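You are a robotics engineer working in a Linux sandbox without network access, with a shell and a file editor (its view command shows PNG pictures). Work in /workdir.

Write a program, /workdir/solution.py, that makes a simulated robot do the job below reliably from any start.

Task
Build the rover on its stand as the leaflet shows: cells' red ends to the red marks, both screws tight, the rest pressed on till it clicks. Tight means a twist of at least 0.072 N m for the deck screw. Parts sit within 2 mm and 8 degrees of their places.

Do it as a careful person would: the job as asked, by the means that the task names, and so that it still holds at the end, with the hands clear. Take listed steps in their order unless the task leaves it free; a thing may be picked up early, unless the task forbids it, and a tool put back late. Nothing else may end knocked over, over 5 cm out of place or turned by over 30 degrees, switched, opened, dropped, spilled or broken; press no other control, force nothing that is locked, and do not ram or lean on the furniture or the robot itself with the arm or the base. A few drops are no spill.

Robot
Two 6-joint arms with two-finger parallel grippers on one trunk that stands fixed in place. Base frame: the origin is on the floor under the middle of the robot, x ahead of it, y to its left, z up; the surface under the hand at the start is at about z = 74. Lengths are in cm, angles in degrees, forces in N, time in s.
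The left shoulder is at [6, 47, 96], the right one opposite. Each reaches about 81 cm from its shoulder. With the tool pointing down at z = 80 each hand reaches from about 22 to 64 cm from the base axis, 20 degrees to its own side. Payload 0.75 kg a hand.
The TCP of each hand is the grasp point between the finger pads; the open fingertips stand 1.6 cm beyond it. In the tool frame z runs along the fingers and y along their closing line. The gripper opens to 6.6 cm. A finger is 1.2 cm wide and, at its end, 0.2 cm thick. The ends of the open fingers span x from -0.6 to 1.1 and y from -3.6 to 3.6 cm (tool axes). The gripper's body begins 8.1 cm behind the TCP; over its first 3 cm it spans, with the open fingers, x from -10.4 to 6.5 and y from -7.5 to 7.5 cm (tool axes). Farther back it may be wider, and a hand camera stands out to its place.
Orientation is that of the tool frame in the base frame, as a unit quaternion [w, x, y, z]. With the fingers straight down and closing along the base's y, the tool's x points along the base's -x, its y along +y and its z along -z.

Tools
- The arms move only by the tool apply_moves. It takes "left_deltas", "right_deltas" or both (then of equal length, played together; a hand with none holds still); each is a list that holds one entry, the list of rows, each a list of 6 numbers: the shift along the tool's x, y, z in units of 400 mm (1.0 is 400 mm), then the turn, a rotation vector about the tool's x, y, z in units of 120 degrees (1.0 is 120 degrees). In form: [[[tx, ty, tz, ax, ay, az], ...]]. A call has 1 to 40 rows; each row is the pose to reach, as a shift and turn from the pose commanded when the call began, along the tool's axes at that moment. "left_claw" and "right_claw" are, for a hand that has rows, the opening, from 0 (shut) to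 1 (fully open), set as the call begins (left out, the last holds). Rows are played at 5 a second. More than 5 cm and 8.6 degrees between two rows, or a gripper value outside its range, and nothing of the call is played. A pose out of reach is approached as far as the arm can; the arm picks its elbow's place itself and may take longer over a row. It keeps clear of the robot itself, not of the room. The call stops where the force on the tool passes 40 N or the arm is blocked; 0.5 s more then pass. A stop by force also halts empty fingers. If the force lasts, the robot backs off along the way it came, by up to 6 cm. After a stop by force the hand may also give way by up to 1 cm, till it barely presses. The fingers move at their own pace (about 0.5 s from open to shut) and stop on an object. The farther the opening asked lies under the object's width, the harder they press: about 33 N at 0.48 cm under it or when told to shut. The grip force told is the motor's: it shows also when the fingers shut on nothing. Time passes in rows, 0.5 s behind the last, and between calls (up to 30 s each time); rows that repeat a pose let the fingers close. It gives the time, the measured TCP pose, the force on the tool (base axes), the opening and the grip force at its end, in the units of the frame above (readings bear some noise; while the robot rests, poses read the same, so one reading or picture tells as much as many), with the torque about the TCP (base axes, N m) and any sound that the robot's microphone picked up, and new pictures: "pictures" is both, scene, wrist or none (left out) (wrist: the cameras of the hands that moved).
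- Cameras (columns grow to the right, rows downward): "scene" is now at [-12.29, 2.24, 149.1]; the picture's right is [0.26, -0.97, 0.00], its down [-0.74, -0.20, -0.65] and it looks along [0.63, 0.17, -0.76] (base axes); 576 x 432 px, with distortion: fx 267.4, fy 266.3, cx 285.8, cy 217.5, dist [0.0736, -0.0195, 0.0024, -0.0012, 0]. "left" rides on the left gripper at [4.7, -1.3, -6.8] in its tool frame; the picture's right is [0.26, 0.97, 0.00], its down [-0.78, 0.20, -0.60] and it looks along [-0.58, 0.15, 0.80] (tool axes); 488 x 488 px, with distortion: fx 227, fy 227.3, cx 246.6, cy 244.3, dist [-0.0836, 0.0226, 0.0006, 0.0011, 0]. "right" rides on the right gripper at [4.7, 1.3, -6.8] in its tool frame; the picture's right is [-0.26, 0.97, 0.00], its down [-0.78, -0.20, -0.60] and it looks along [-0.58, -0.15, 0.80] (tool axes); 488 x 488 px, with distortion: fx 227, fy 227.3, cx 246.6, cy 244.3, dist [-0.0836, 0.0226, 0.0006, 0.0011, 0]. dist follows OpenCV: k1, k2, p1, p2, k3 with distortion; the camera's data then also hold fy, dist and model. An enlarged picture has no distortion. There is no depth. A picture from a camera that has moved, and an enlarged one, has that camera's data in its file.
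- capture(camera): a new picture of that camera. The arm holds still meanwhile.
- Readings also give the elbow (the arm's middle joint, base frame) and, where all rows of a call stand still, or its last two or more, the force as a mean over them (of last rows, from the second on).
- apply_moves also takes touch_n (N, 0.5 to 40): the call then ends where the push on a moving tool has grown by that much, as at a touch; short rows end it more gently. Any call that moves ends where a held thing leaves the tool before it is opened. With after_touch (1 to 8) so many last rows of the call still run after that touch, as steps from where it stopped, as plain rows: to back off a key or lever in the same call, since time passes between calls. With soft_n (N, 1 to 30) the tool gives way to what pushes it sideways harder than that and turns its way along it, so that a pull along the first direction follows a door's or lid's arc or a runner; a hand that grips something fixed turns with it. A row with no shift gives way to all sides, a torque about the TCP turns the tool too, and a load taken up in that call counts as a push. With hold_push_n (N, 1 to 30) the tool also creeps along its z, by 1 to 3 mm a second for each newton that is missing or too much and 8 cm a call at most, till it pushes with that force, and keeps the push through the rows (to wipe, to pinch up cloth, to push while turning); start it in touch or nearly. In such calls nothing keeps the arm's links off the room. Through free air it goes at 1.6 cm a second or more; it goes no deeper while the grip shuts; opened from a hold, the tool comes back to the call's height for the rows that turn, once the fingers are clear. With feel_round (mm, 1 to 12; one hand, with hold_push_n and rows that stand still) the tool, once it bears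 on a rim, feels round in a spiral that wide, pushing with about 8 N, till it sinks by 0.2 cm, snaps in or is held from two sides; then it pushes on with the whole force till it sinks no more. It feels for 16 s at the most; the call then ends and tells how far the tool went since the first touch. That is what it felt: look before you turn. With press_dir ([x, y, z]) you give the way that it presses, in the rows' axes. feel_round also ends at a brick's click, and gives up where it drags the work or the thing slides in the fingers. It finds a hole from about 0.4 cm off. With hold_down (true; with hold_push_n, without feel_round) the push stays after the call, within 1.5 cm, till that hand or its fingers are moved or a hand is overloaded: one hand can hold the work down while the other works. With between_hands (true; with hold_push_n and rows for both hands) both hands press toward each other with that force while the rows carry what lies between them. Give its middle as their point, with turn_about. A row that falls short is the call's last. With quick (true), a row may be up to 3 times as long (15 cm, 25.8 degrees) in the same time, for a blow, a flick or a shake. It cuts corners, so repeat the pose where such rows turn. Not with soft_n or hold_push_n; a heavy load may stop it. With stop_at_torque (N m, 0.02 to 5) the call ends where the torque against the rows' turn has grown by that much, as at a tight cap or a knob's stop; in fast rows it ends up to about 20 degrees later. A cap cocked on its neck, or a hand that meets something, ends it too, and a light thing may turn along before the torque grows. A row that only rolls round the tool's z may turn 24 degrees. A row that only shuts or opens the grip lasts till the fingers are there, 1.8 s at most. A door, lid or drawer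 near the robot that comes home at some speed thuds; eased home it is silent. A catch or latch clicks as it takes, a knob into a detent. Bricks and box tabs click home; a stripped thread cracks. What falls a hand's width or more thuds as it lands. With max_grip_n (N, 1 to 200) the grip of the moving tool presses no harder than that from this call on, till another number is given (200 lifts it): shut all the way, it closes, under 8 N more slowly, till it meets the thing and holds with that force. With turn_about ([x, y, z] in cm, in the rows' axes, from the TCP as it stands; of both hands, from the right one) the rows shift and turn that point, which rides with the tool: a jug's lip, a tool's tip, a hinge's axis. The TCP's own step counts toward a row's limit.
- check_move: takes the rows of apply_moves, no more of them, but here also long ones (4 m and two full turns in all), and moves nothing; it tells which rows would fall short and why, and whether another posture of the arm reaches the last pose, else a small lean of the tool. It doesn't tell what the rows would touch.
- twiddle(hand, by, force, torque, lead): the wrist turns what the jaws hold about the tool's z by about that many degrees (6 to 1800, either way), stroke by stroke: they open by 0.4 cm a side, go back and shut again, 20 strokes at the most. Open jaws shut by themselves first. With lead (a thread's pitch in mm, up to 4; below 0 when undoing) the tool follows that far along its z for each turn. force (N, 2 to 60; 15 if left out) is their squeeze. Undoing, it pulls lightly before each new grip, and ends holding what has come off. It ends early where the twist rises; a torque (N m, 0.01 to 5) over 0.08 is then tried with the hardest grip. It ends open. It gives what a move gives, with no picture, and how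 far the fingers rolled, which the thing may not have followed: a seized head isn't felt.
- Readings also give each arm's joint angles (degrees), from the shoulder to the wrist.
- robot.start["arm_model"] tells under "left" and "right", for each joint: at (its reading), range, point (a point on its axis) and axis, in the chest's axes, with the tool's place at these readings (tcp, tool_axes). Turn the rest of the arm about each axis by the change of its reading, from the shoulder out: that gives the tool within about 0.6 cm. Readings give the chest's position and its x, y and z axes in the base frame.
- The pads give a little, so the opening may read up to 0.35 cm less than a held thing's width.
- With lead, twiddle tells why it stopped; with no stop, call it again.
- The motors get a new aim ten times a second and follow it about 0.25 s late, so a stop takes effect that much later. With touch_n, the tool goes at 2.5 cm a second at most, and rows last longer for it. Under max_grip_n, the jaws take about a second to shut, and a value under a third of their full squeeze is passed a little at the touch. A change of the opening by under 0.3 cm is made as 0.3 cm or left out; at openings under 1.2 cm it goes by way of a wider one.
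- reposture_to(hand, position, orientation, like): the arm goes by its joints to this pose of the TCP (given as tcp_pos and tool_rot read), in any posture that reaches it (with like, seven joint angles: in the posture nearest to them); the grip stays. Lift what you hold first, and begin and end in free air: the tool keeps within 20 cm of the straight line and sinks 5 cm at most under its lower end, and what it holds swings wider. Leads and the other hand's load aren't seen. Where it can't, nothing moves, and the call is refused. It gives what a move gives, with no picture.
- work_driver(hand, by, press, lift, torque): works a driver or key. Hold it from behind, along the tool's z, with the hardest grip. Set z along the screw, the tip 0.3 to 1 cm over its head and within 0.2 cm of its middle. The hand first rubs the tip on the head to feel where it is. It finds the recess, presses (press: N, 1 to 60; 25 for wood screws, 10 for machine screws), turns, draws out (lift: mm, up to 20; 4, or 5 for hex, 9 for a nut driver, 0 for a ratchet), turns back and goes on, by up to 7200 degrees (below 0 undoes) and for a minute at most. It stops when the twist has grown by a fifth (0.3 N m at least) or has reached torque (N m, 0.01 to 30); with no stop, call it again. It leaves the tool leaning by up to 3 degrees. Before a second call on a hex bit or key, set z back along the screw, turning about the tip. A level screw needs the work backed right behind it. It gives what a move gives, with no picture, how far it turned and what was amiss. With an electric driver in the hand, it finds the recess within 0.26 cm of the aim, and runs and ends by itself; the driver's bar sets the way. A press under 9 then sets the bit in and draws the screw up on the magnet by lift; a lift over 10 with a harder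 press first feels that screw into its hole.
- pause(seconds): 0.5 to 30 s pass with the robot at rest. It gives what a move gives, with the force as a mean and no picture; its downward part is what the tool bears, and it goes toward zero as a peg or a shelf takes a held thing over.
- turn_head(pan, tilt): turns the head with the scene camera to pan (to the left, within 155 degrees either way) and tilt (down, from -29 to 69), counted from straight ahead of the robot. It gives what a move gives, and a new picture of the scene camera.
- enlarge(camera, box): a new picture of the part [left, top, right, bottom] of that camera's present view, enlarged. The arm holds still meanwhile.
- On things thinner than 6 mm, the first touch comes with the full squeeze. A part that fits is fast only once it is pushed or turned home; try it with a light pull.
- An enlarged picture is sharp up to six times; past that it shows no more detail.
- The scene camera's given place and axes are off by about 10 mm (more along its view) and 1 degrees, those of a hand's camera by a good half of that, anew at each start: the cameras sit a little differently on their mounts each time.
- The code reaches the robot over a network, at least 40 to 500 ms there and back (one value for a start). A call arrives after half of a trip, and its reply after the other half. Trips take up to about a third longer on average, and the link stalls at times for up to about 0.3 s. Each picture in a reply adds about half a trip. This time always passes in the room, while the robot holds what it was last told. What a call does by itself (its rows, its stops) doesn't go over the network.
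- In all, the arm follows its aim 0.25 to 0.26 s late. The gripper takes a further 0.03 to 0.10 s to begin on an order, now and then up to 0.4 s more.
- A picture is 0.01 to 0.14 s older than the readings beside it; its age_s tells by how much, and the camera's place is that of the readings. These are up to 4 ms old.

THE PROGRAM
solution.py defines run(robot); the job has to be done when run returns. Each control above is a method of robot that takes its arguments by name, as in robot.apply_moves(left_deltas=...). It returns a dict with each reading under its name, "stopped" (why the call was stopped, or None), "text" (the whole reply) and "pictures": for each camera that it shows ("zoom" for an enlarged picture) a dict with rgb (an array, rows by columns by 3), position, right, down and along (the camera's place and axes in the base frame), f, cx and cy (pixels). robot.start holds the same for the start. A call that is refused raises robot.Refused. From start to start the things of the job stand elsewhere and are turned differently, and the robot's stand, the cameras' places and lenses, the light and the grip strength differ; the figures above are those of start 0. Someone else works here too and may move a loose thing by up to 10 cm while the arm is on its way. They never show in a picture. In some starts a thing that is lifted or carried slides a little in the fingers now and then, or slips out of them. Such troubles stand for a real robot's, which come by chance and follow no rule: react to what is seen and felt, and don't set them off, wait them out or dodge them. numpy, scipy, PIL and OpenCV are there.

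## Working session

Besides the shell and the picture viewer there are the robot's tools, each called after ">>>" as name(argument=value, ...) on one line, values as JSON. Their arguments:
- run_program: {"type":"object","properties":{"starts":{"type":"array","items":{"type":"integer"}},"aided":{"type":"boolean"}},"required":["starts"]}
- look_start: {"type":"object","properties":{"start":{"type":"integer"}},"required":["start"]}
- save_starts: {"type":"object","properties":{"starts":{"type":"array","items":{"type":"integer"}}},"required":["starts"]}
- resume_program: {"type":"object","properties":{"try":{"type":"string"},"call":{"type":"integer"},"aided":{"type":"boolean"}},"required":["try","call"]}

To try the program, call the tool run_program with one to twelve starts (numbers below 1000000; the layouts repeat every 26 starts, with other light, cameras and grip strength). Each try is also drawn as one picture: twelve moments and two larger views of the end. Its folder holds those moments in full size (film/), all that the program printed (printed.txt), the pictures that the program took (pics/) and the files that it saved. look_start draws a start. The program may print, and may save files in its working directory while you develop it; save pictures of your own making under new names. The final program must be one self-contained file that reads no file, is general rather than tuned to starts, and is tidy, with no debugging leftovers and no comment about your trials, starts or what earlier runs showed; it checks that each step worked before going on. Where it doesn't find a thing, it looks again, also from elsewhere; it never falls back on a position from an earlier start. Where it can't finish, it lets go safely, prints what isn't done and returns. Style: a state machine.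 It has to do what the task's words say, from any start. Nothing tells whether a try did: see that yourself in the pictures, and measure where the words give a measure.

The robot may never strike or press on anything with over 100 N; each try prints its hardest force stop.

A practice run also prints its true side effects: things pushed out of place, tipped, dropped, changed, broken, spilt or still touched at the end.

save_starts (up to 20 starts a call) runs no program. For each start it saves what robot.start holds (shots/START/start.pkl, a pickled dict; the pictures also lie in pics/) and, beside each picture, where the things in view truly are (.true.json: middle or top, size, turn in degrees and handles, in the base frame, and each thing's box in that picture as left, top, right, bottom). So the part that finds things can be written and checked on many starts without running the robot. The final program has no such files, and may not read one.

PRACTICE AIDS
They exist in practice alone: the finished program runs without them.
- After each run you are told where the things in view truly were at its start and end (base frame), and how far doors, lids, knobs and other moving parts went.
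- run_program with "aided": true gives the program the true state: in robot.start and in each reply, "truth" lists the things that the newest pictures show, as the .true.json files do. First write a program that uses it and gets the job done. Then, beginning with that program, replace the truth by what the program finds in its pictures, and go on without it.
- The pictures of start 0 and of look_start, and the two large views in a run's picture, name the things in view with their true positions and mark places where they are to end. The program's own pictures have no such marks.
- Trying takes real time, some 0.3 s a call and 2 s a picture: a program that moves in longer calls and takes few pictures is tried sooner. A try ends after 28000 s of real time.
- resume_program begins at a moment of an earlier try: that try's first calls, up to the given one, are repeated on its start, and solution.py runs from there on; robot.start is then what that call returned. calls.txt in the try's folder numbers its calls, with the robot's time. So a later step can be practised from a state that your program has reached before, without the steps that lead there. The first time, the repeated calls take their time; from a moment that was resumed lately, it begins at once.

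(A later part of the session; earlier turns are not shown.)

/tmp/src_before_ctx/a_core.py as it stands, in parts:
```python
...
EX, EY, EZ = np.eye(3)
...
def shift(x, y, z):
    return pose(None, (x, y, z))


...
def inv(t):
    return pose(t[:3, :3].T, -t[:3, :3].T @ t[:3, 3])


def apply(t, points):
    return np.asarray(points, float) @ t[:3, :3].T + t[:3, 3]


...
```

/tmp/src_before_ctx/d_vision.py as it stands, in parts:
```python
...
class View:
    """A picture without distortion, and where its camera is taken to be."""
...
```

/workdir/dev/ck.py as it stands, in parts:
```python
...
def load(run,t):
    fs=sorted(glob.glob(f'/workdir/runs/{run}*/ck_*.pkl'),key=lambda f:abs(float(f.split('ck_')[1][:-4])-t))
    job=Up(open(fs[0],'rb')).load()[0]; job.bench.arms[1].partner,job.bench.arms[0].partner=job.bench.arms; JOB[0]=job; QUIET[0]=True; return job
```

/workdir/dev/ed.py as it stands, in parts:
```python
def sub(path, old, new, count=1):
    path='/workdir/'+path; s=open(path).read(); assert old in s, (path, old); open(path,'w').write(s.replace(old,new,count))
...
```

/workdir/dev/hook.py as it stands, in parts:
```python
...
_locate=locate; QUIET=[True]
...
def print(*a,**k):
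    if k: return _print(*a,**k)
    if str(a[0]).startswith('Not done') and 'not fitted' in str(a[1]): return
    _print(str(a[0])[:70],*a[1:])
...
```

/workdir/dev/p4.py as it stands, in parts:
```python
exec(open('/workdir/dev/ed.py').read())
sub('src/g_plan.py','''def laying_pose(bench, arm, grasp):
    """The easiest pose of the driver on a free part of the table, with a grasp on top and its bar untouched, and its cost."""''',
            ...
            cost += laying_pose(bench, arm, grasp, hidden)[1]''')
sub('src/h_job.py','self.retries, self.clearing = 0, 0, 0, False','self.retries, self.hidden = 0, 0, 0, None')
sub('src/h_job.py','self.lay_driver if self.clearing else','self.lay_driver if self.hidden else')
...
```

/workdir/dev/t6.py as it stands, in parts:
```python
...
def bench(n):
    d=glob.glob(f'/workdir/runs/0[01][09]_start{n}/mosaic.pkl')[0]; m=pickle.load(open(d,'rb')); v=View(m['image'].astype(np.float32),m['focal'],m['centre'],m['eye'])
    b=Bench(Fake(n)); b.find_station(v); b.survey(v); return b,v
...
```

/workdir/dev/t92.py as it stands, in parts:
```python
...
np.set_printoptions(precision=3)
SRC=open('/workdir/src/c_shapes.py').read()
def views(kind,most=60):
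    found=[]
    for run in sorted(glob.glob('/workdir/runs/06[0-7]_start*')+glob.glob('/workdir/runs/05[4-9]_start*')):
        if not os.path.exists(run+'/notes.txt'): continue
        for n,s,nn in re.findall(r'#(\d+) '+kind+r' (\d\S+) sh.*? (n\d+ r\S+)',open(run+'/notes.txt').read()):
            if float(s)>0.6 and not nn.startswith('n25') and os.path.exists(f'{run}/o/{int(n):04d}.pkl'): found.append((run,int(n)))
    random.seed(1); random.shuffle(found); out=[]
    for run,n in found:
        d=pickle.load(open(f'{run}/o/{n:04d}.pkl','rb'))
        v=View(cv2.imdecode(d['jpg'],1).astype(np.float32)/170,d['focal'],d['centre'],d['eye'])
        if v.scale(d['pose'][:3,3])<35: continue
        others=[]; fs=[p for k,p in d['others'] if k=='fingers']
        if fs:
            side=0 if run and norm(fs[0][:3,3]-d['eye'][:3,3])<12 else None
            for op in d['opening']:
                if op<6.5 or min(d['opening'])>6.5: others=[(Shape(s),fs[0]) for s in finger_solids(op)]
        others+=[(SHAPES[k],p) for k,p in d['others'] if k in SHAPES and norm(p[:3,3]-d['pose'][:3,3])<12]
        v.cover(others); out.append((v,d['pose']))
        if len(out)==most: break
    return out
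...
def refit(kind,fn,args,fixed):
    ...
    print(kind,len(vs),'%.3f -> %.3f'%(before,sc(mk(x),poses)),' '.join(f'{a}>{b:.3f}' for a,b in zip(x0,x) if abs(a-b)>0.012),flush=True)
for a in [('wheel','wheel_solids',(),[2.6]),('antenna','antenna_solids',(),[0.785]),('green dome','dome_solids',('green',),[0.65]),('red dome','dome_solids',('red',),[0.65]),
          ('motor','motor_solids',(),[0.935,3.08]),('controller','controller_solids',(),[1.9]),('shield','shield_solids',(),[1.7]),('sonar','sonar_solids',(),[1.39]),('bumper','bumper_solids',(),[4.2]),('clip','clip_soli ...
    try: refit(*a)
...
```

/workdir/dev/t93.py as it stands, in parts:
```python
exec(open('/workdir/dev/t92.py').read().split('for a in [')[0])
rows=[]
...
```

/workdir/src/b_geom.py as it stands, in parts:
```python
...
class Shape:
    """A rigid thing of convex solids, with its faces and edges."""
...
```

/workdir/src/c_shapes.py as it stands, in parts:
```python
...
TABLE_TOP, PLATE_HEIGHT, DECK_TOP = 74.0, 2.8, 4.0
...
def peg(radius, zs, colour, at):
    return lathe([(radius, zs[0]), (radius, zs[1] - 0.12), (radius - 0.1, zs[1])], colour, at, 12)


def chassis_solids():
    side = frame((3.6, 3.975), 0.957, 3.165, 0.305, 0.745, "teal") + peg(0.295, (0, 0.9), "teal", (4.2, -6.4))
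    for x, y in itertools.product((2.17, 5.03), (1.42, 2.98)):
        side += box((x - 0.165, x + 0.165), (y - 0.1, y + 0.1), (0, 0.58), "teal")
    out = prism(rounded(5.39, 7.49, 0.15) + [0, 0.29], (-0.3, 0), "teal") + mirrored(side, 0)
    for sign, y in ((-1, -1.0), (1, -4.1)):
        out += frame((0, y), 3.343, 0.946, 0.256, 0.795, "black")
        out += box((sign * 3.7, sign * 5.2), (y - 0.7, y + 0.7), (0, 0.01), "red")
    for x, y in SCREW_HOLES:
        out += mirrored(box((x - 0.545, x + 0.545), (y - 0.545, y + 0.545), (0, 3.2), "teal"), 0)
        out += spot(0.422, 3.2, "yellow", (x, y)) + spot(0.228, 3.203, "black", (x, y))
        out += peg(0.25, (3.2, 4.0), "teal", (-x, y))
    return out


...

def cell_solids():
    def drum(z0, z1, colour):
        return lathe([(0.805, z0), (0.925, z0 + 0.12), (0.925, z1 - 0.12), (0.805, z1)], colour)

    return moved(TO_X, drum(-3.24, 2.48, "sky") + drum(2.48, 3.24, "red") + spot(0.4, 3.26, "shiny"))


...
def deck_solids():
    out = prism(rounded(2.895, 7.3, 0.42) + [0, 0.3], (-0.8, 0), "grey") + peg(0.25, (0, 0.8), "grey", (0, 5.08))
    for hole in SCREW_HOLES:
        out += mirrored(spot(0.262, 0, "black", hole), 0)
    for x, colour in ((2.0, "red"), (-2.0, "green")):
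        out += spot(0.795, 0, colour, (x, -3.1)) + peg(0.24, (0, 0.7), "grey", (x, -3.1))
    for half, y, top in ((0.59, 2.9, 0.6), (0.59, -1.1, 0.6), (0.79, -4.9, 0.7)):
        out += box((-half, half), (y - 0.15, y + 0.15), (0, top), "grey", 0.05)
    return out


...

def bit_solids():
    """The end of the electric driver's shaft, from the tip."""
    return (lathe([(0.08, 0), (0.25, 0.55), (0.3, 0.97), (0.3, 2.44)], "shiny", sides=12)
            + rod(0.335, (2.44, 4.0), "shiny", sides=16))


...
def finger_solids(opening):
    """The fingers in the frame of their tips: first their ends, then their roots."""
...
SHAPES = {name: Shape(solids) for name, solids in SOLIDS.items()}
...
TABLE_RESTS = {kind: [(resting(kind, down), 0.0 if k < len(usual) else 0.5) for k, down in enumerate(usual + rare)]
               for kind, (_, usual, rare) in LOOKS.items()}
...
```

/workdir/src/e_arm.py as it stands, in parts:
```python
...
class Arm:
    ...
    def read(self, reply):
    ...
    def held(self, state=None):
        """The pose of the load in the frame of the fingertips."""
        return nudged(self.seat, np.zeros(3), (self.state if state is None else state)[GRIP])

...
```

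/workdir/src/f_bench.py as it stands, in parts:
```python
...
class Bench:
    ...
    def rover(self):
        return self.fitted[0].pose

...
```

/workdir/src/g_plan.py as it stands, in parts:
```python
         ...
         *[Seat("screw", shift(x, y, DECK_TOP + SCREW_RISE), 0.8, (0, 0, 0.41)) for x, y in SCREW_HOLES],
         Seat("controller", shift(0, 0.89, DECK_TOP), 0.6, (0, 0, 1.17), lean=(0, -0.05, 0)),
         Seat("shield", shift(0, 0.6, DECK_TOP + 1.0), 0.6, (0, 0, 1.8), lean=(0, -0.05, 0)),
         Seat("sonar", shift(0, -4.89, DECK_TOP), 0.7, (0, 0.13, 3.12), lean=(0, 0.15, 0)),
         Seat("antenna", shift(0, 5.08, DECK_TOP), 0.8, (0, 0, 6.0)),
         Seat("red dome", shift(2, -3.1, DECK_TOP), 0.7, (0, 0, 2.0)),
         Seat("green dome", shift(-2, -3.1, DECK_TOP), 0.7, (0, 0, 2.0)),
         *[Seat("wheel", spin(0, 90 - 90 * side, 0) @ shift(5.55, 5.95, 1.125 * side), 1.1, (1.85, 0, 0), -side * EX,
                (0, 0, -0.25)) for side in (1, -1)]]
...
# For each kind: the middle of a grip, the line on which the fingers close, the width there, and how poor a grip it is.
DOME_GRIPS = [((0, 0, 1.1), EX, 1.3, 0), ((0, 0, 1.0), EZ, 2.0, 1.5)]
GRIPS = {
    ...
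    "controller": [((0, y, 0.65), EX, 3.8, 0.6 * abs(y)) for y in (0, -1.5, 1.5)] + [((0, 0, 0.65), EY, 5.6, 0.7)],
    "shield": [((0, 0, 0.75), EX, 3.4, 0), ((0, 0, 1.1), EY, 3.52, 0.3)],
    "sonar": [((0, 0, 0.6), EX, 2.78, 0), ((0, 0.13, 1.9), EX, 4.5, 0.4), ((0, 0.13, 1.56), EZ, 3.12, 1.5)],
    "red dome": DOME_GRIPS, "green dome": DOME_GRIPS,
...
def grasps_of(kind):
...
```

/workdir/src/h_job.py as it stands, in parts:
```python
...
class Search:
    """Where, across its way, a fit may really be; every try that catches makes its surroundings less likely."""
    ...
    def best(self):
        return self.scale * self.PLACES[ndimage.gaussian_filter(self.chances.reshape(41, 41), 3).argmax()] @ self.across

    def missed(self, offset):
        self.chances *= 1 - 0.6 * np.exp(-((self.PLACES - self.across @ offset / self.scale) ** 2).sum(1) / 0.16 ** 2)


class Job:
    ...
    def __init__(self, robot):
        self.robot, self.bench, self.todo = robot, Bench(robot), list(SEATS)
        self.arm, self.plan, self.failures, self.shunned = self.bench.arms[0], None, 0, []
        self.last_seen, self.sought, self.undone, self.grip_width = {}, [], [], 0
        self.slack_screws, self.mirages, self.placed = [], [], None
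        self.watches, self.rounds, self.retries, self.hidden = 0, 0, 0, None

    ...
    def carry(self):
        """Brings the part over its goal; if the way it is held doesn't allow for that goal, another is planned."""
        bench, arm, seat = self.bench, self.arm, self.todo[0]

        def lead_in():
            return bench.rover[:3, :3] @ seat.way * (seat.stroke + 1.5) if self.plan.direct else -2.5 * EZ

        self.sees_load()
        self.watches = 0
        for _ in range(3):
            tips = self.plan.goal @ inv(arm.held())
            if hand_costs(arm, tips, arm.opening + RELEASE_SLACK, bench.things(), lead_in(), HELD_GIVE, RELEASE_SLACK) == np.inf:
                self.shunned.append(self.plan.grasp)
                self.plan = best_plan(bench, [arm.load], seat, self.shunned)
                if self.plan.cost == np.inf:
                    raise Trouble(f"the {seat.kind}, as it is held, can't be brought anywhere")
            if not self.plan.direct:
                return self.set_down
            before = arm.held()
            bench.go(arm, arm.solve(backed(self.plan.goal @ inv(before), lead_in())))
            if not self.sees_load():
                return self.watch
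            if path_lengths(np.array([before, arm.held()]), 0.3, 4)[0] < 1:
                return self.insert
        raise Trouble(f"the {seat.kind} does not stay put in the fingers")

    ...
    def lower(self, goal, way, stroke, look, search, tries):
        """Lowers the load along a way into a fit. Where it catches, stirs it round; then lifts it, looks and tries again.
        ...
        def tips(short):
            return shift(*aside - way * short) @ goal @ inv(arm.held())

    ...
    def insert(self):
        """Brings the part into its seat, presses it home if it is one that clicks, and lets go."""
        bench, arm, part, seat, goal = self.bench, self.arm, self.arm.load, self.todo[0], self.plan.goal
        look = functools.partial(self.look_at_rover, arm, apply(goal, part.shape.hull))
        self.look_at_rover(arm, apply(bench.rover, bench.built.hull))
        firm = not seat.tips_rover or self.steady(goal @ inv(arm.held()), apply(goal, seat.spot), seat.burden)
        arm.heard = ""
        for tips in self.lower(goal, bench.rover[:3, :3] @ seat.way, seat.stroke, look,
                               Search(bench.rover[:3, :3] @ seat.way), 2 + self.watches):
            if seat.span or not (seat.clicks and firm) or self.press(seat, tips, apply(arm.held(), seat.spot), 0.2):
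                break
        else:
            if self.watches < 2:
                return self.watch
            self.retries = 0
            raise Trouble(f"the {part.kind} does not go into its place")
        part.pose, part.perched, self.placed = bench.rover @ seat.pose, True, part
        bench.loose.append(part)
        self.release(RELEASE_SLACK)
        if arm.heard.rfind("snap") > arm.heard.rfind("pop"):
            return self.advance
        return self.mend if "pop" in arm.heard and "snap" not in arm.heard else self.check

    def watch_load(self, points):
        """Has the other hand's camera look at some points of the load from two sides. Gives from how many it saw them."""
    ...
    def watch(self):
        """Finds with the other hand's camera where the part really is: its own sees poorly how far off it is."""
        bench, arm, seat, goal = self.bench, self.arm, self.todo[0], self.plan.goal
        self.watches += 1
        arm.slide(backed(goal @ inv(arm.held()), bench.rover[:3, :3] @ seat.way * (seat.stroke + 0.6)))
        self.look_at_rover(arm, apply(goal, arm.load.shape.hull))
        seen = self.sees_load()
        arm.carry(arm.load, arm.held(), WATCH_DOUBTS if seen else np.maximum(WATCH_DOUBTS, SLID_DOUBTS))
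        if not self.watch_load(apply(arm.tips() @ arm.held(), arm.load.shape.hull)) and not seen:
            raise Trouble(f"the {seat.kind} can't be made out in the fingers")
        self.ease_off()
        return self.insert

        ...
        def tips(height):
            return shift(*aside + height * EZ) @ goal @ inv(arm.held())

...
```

View /workdir/v/a.png

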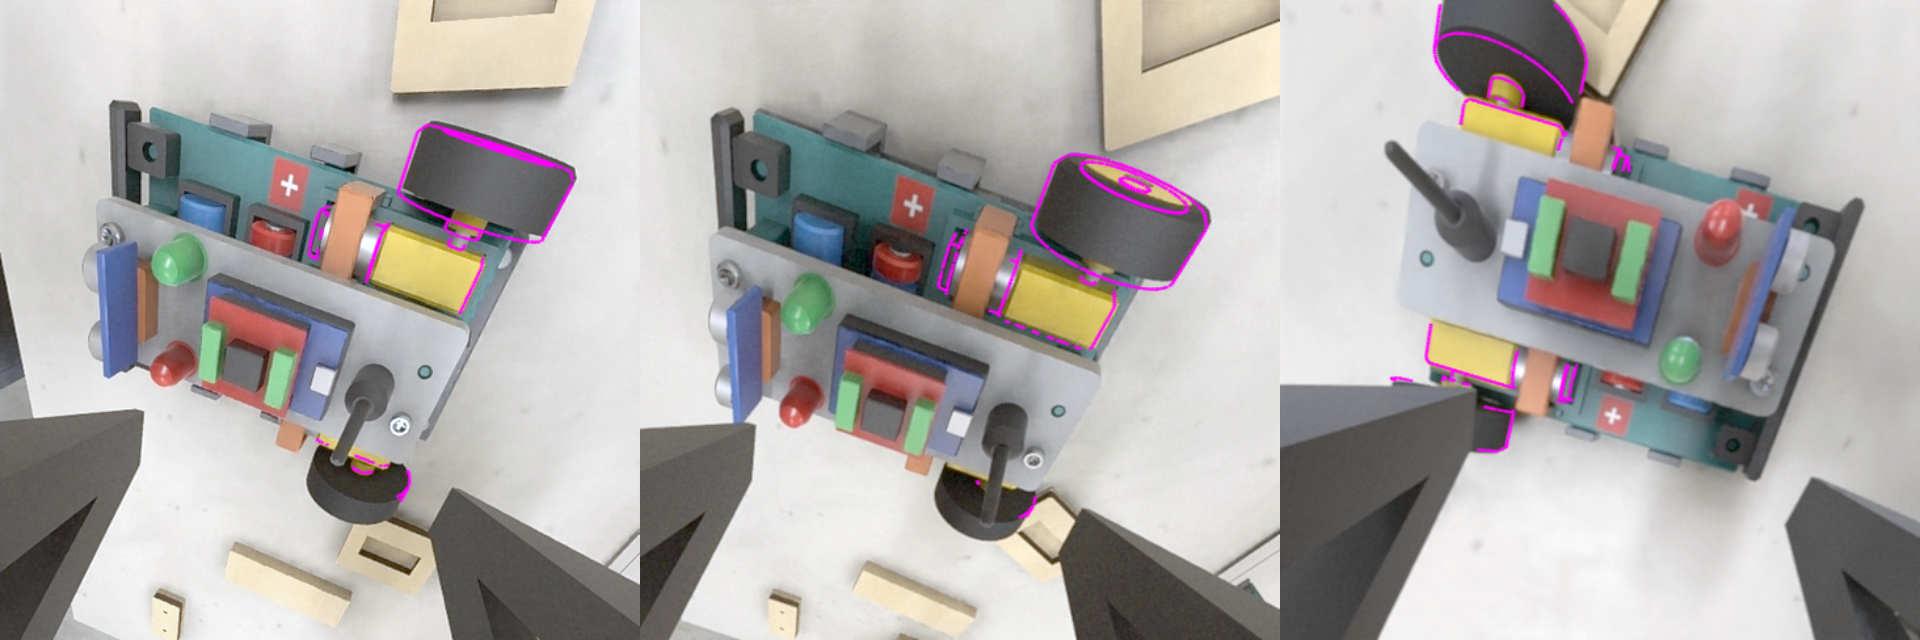

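```bash
cd /workdir; cat > /tmp/ed6.py <<'EOF'
exec(open('/workdir/dev/ed.py').read())
sub('src/g_plan.py','shift(5.55, 5.95, 1.125 * side), 1.1,','shift(5.66, 6.0, 1.11 * side), 0.95,')
sub('src/g_plan.py','shift(0, 5.08, DECK_TOP)','shift(0, 5.09, DECK_TOP)')
sub('src/g_plan.py','shift(0, 0.89, DECK_TOP), 0.6, (0, 0, 1.17)','shift(0, 0.9, DECK_TOP), 0.6, (0, 0, 1.14)')
sub('src/g_plan.py','(0, 0.13, 3.12)','(0, 0.14, 3.1)')
sub('src/g_plan.py','((0, 0.13, 1.56), EZ, 3.12, 1.5)','((0, 0.13, 1.55), EZ, 3.1, 1.5)')
sub('src/g_plan.py','((0, 0, 1.1), EY, 3.52, 0.3)','((0, 0, 1.1), EY, 3.6, 0.3)')
sub('src/g_plan.py','((0, 0, 1.0), EZ, 2.0, 1.5)]','((0, 0, 1.0), EZ, 2.05, 3)]')
EOF
python3 /tmp/ed6.py; cat > dev/t94.py <<'EOF'
exec(open('/workdir/dev/t92.py').read().split('for a in [')[0].replace("<35: continue","<15 or (kind=='built' and d['done']>1): continue").replace("range(","range("))
for a in [('deck','deck_solids',(),[2.895]),('cell','cell_solids',(),[0.925]),('built','chassis_solids',(),[3.6]),('bit','bit_solids',(),[4.0,0.335])]:
    try: refit(*a)
    except Exception as e: print(a[0],repr(e))
for k in ('red dome','sonar','controller','wheel','shield','antenna'): print(k,len(grasps_of(k).poses),TABLE_RESTS[k][0][0][2].round(2))
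s=Search(-EZ)
for _ in range(10): a=s.best(); s.missed(a); print(a.round(2)[:2],end=' ')
EOF
time python3 dev/t94.py
```

```text
deck 60 0.824 -> 0.849 0.05>-0.071 0.15>0.085 0.25>0.297 0.42>0.392 0.59>0.534 0.6>0.517 0.79>0.736 5.08>5.103
cell 60 0.871 -> 0.869 
built 60 0.772 -> 0.779 0.1>0.127 0.15>0.177 0.165>0.146 0.228>0.214 0.256>0.271 0.3>0.349 0.58>0.539 0.745>0.732 0.795>0.774 0.9>0.883 3.2>3.175 3.343>3.318 3.7>3.659 4.0>3.985 5.39>5.376
bit 60 0.730 -> 0.724 0.08>0.094 0.25>0.267 0.55>0.579 0.97>0.883
red dome 720 [-0.13 -0.99  0.    0.64]
sonar 859 [0.   1.   0.   0.79]
controller 1440 [ 0.    0.    1.   -0.03]
wheel 562 [0.   0.08 1.   2.6 ]
shield 720 [0. 0. 1. 0.]
antenna 552 [-0.13 -0.99  0.    0.79]
[0. 0.] [0. 0.] [0. 0.] [-0.04 -0.12] [0.04 0.14] [ 0.16 -0.04] [-0.16  0.06] [ 0.06 -0.2 ] [-0.18 -0.1 ] [0.16 0.12] 
real	1m14.289s
user	1m29.350s
sys	0m4.005s
```

```bash
cd /workdir; cat > /tmp/ed7.py <<'EOF'
exec(open('/workdir/dev/ed.py').read())
sub('src/h_job.py','self.chances *= 1 - 0.6 * np.exp','self.chances *= 1 - 0.68 * np.exp')
sub('src/h_job.py','''        self.watches = 0
        for _ in range(3):''','''        self.watches, self.search = 0, Search(bench.rover[:3, :3] @ seat.way)
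        for _ in range(3):''')
sub('src/h_job.py','''        for tips in self.lower(goal, bench.rover[:3, :3] @ seat.way, seat.stroke, look,
                               Search(bench.rover[:3, :3] @ seat.way), 2 + self.watches):''','''        for tips in self.lower(goal, bench.rover[:3, :3] @ seat.way, seat.stroke, look, self.search, 2 + self.watches):''')
sub('src/h_job.py','''        if not self.watch_load(apply(arm.tips() @ arm.held(), arm.load.shape.hull)) and not seen:
            raise''','''        if self.watch_load(apply(arm.tips() @ arm.held(), arm.load.shape.hull)):
            self.search = Search(bench.rover[:3, :3] @ seat.way)
        elif not seen:
            raise''')
sub('src/h_job.py','self.slack_screws, self.mirages, self.placed = [], [], None','self.slack_screws, self.mirages, self.placed, self.search = [], [], None, None')
sub('src/c_shapes.py','peg(0.25, (0, 0.8), "grey", (0, 5.08))','peg(0.25, (0, 0.8), "grey", (0, 5.1))')
EOF
python3 /tmp/ed7.py; cat > dev/t97.py <<'EOF'
exec(open('/workdir/dev/ck.py').read())
import pickle
s=Search(-EZ)
for _ in range(10): a=s.best(); s.missed(a); print(a.round(2)[:2],end=' ')
print()
for n in (341,344,345,346,354,355,356,358,360,368,378):
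    d=pickle.load(open(f'/workdir/runs/067_start70/o/{n:04d}.pkl','rb'))
    v=View(cv2.imdecode(d['jpg'],1).astype(np.float32)/170,d['focal'],d['centre'],d['eye'])
    fs=[p for k,p in d['others'] if k=='fingers']; hid=[(Shape(s),fs[0]) for s in finger_solids(d['opening'][0])]
    f=_locate(v,SHAPES['wheel'],list(d['guesses']),d['reach'],d['spread'],hid,3,len(d['guesses'])>1)
    print(n,round(f.score,2),(inv(fs[0])@f.pose)[:3,3].round(2),(inv(fs[0])@d['pose'])[:3,3].round(2))
EOF
python3 dev/t97.py; dev/mk.sh hook
```

```text
[0. 0.] [0. 0.] [ 0.06 -0.06] [-0.1   0.08] [0.12 0.12] [-0.1  -0.14] [ 0.18 -0.1 ] [-0.04  0.2 ] [-0.22 -0.02] [ 0.02 -0.24] 
341 0.73 [-0.46 -0.17  3.9 ] [-0.45 -0.21  3.57]
344 0.7 [-0.68 -0.09  4.23] [-0.75 -0.08  4.24]
345 0.71 [-0.69 -0.07  1.23] [-0.76 -0.08  1.23]
346 0.84 [-0.9   0.01 -0.21] [-0.96  0.   -0.22]
354 0.86 [-0.66  0.35  3.73] [-0.68  0.32  3.57]
355 0.85 [-0.89  0.09  1.14] [-0.88  0.11  0.9 ]
356 0.85 [-1.02  0.02  0.1 ] [-1.   -0.01 -0.15]
358 0.79 [-1.07  0.    0.27] [-1.03 -0.04  0.01]
360 0.82 [-1.07  0.    0.26] [-1.02 -0.06 -0.01]
368 0.83 [-1.08  0.    0.26] [-1.05 -0.02  0.01]
378 0.82 [-1.08  0.    0.26] [-1.04 -0.03 -0.01]
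3247 solution.py
```

>>> run_program(starts=[128,82,96,90])

```text
start 128: the program ran to its end; ended at 2657 s after 1238 calls; force stops 0; side effects: none; picture: runs/068_start128/film.png
truly, at the start (base frame, cm): gear motor middle [35.2, 5.6, 75.1], turned -147.0 degrees; gear motor middle [34.4, -16.8, 75.1], turned -177.0 degrees; battery cell middle [34.0, 28.2, 74.9], turned -152.0 degrees; battery cell middle [62.0, -8.1, 74.9], turned -81.0 degrees; rover deck middle [47.9, -27.4, 75.8], turned -91.0 degrees; motor clip middle [65.4, 14.8, 74.6], turned 122.0 degrees; motor clip middle [34.1, -28.1, 74.6], turned 43.0 degrees; front bumper middle [49.8, 18.5, 74.8], turned -88.0 degrees; deck screw middle [41.0, -15.3, 74.3], turned -60.0 degrees; rover controller middle [64.0, 31.6, 74.8], turned 27.0 degrees; motor shield middle [55.2, 16.4, 74.9], turned -64.0 degrees; sonar sensor middle [56.5, 29.6, 74.7], turned 170.0 degrees; lamp dome middle [66.3, -20.5, 74.6], turned -7.0 degrees; lamp dome middle [47.9, -18.9, 74.6], turned 103.0 degrees; rover antenna middle [49.6, 29.2, 74.8], turned 87.0 degrees; rover wheel middle [52.3, 7.4, 77.0], turned 163.0 degrees
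truly, at the end (base frame, cm): gear motor middle [51.4, -1.7, 77.9], turned 180.0 degrees; gear motor middle [51.4, -10.4, 77.9], turned 180.0 degrees; battery cell middle [43.2, -6.0, 77.7], turned -90.0 degrees; battery cell middle [46.4, -6.1, 77.7], turned 90.0 degrees; rover deck middle [47.7, -6.1, 80.8], turned -90.0 degrees; motor clip middle [49.6, -2.5, 78.2], turned 90.0 degrees; motor clip middle [49.6, -9.7, 78.2], turned 90.0 degrees; front bumper middle [40.5, -6.0, 77.6], turned -90.0 degrees; deck screw middle [54.1, -7.2, 80.3], turned -12.0 degrees; deck screw middle [41.2, -4.2, 80.4], turned -115.0 degrees; rover controller middle [48.3, -6.1, 81.6], turned -89.0 degrees; motor shield middle [48.0, -6.1, 82.7], turned -89.0 degrees; sonar sensor middle [42.4, -6.1, 82.4], turned -90.0 degrees; lamp dome middle [44.3, -4.1, 81.8], turned 72.0 degrees; lamp dome middle [44.3, -8.1, 81.8], turned -98.0 degrees; rover antenna middle [52.5, -6.0, 83.8], turned -93.0 degrees
insert: the right arm was stopped: stopped in row 7 (right hand): the 
insert: the rover sits askew on its stand

start 82: the program ran to its end; ended at 2800 s after 1121 calls; force stops 0; side effects: none; picture: runs/068_start82/film.png
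truly, at the start (base frame, cm): gear motor middle [40.6, 26.4, 75.1], turned -176.0 degrees; gear motor middle [47.2, 1.3, 75.1], turned -166.0 degrees; battery cell middle [33.9, 38.2, 74.9], turned -12.0 degrees; battery cell middle [33.1, 30.5, 74.9], turned -103.0 degrees; rover deck middle [45.8, -7.6, 76.0], turned -82.0 degrees; motor clip middle [53.8, 25.3, 74.6], turned 168.0 degrees; motor clip middle [35.5, 12.4, 74.6], turned -74.0 degrees; front bumper middle [59.9, 49.2, 74.8], turned 137.0 degrees; deck screw middle [35.2, -21.4, 74.4], turned 2.0 degrees; deck screw middle [59.3, -9.2, 74.3], turned -61.0 degrees; rover controller middle [33.5, 46.2, 74.8], turned 1.0 degrees; motor shield middle [64.9, 32.5, 74.9], turned 72.0 degrees; sonar sensor middle [61.7, 24.9, 74.7], turned 97.0 degrees; lamp dome middle [59.2, 15.5, 74.6], turned -37.0 degrees; lamp dome middle [61.9, -2.2, 74.6], turned 1.0 degrees; rover antenna middle [34.9, 21.1, 74.8], turned -156.0 degrees
truly, at the end (base frame, cm): gear motor middle [51.4, 18.2, 77.9], turned 179.0 degrees; gear motor middle [51.2, 9.5, 77.9], turned 179.0 degrees; battery cell middle [43.3, 14.0, 77.7], turned -91.0 degrees; battery cell middle [46.4, 14.0, 77.7], turned 89.0 degrees; rover deck middle [47.7, 13.9, 80.8], turned -91.0 degrees; motor clip middle [49.6, 17.5, 78.2], turned 90.0 degrees; motor clip middle [49.5, 10.3, 78.2], turned 89.0 degrees; front bumper middle [40.5, 14.1, 77.6], turned -91.0 degrees; deck screw middle [41.2, 15.9, 80.4], turned -40.0 degrees; deck screw middle [54.1, 12.7, 80.3], turned -18.0 degrees; rover controller middle [48.3, 13.9, 81.6], turned -91.0 degrees; motor shield middle [48.0, 13.9, 82.7], turned -91.0 degrees; sonar sensor middle [42.4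, 14.0, 82.4], turned -91.0 degrees; lamp dome middle [44.3, 16.0, 81.8], turned 84.0 degrees; lamp dome middle [44.3, 12.0, 81.8], turned -83.0 degrees; rover antenna middle [52.5, 13.9, 83.8], turned 41.0 degrees
poke: there is no free way for the right arm
poke: there is no free way for the right arm
pick: the wheel is not where it was
pick: the wheel is not where it was

start 96: the program ran to its end; ended at 2234 s after 987 calls; force stops 0; side effects: none; picture: runs/068_start96/film.png
truly, at the start (base frame, cm): gear motor middle [37.5, 32.4, 75.1], turned -172.0 degrees; gear motor middle [33.9, 5.4, 75.1], turned -152.0 degrees; battery cell middle [30.4, 29.3, 74.9], turned 70.0 degrees; battery cell middle [48.0, 46.3, 74.9], turned 166.0 degrees; rover deck middle [44.4, -2.8, 76.0], turned 89.0 degrees; motor clip middle [28.2, 37.4, 74.6], turned -173.0 degrees; motor clip middle [57.2, -2.0, 74.6], turned -107.0 degrees; front bumper middle [48.3, 54.5, 74.8], turned 10.0 degrees; deck screw middle [42.0, -15.8, 74.4], turned 164.0 degrees; deck screw middle [44.2, 6.0, 74.4], turned -123.0 degrees; rover controller middle [36.4, 52.0, 74.8], turned 162.0 degrees; motor shield middle [58.1, 49.1, 74.9], turned 77.0 degrees; sonar sensor middle [54.4, 28.3, 74.7], turned 174.0 degrees; lamp dome middle [44.6, 10.9, 74.6], turned -74.0 degrees; rover antenna middle [46.7, 37.6, 74.8], turned 124.0 degrees; rover wheel middle [46.4, 29.2, 77.0], turned -168.0 degrees
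truly, at the end (base frame, cm): gear motor middle [46.5, 23.2, 77.9], turned 179.0 degrees; gear motor middle [46.3, 14.6, 77.9], turned 179.0 degrees; battery cell middle [41.4, 19.0, 77.7], turned 89.0 degrees; battery cell middle [38.3, 19.0, 77.7], turned -91.0 degrees; rover deck middle [42.7, 19.0, 80.8], turned -91.0 degrees; motor clip middle [44.7, 22.5, 78.2], turned 90.0 degrees; motor clip middle [44.6, 15.3, 78.2], turned -91.0 degrees; front bumper middle [35.6, 19.0, 77.6], turned -91.0 degrees; deck screw middle [49.1, 17.8, 80.3], turned -19.0 degrees; deck screw middle [36.2, 20.8, 80.4], turned 164.0 degrees; rover controller middle [43.3, 19.0, 81.6], turned -91.0 degrees; motor shield middle [43.0, 19.0, 82.7], turned -91.0 degrees; sonar sensor middle [37.4, 19.0, 82.4], turned -91.0 degrees; lamp dome middle [39.3, 21.0, 81.8], turned 83.0 degrees; lamp dome middle [39.3, 17.0, 81.8], turned -102.0 degrees; rover antenna middle [47.5, 18.9, 83.8], turned 36.0 degrees
insert: the rover can't be made out

start 90: the program ran to its end; ended at 2883 s after 1324 calls; force stops 0; side effects: none; picture: runs/068_start90/film.png
truly, at the start (base frame, cm): gear motor middle [40.7, 17.1, 75.1], turned -148.0 degrees; gear motor middle [35.4, -6.8, 75.1], turned 173.0 degrees; battery cell middle [33.0, 12.5, 74.9], turned 56.0 degrees; battery cell middle [59.9, 25.7, 74.9], turned 29.0 degrees; rover deck middle [45.6, -19.8, 76.0], turned -92.0 degrees; motor clip middle [48.9, 40.1, 74.6], turned -18.0 degrees; motor clip middle [35.0, -30.8, 74.6], turned -69.0 degrees; front bumper middle [62.1, 8.0, 74.8], turned 49.0 degrees; deck screw middle [42.1, -6.5, 74.4], turned -145.0 degrees; deck screw middle [63.7, -9.5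, 74.3], turned 148.0 degrees; rover controller middle [41.5, 42.6, 74.8], turned -175.0 degrees; motor shield middle [53.5, 33.2, 74.9], turned -140.0 degrees; sonar sensor middle [34.6, 32.0, 74.7], turned -26.0 degrees; lamp dome middle [43.6, -11.6, 74.6], turned -42.0 degrees; lamp dome middle [67.4, -29.0, 74.6], turned 71.0 degrees; rover antenna middle [61.9, 35.6, 74.8], turned -124.0 degrees
truly, at the end (base frame, cm): gear motor middle [51.5, 8.2, 77.9], turned 179.0 degrees; gear motor middle [51.4, -0.5, 77.9], turned 179.0 degrees; battery cell middle [46.4, 3.9, 77.7], turned 89.0 degrees; battery cell middle [43.3, 4.0, 77.7], turned -91.0 degrees; rover deck middle [47.8, 3.9, 80.8], turned -91.0 degrees; motor clip middle [49.7, 7.5, 78.2], turned 89.0 degrees; motor clip middle [49.6, 0.3, 78.2], turned 89.0 degrees; front bumper middle [40.6, 4.0, 77.6], turned -91.0 degrees; deck screw middle [54.1, 2.8, 80.3], turned -5.0 degrees; deck screw middle [41.3, 5.8, 80.4], turned -157.0 degrees; rover controller middle [48.4, 3.9, 81.6], turned -91.0 degrees; motor shield middle [48.1, 3.9, 82.7], turned -91.0 degrees; sonar sensor middle [42.5, 4.0, 82.4], turned -91.0 degrees; lamp dome middle [44.4, 6.0, 81.8], turned 93.0 degrees; lamp dome middle [44.3, 2.0, 81.8], turned -137.0 degrees; rover antenna middle [52.6, 3.8, 83.8], turned 66.0 degrees
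pick: the bumper is not where it was
drive: the rover sits askew on its stand
drive: the rover sits askew on its stand
drive: the rover sits askew on its stand
drive: the rover sits askew on its stand
drive: the rover sits askew on its stand
```

```bash
cd /workdir; ls runs/068_start128/film; cat > dev/end.py <<'EOF'
import sys,glob,cv2,numpy as np,re
ims=[]
for run in sorted(glob.glob(f'/workdir/runs/{sys.argv[1]}_start*')):
    im=cv2.imread(run+'/film.png')
    if im is None: continue
    h,w=im.shape[:2]; ims.append(cv2.putText(cv2.resize(im[h-int(w*0.375):],(1400,525)),run.split('/')[-1],(5,515),0,.8,(0,0,255),2))
cv2.imwrite('/workdir/v/a.png',np.vstack(ims)); print(im.shape)
EOF
python3 dev/end.py 068; for r in 128 82 96 90; do echo == $r; grep -v "^   #\|CK call\| R \| P " runs/068_start$r/notes.txt | grep -B2 '!!' | cut -c1-200; done
```

```text
00_0s.png
01_60s.png
02_117s.png
03_221s.png
04_356s.png
05_581s.png
06_923s.png
07_1152s.png
08_1417s.png
09_1750s.png
10_2161s.png
11_2657s.png
(1000, 1280, 3)
== 128
  hold 11 [-4.26 -3.47  0.43] 60
   > 243 apply_moves stopped in row 7 (right hand): the held thing left the tool; the commanded pose is now the measured one
  !! Trouble('the right arm was stopped: stopped in row 7 (right hand): the held thing left the tool; the commanded pose is now the measured one')
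--
carry t2086 w1293 sonar
insert t2103 w1301 sonar
  !! Trouble('the rover sits askew on its stand')
== 82
poke t1069 w614 bumper
  hold 19 [ 4.35 -0.8   0.  ] 60
  !! Trouble('there is no free way for the right arm')
--
poke t1121 w642 bumper
  hold 19 [ 4.35 -0.8   0.  ] 60
  !! Trouble('there is no free way for the right arm')
--
choose t2493 w1487 wheel
pick t2493 w1498 wheel left cost 6.2 direct False wheel tilt 19>30 w5.2 at [36. 16. 77.]
  !! Trouble('the wheel is not where it was')
--
choose t2517 w1503 wheel
pick t2519 w1526 wheel left cost 8.3 direct False wheel tilt 28>11 w5.2 at [37. 15. 79.]
  !! Trouble('the wheel is not where it was')
== 96
carry t1013 w573 screw
insert t1026 w583 screw
  !! Trouble("the rover can't be made out")
== 90
choose t1100 w695 bumper
pick t1100 w699 bumper left cost 28.9 direct False bumper tilt 41>60 w1.4 at [35. 16. 75.]
  !! Trouble('the bumper is not where it was')
--
choose t1655 w1038 controller
drive t1655 w1038 controller
  !! Trouble('the rover sits askew on its stand')
--
choose t1698 w1074 controller
drive t1698 w1074 controller
  !! Trouble('the rover sits askew on its stand')
--
choose t1749 w1109 controller
drive t1749 w1109 controller
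  !! Trouble('the rover sits askew on its stand')
--
choose t1789 w1139 controller
drive t1789 w1139 controller
  !! Trouble('the rover sits askew on its stand')
--
choose t1840 w1171 controller
drive t1840 w1171 controller
  !! Trouble('the rover sits askew on its stand')
```

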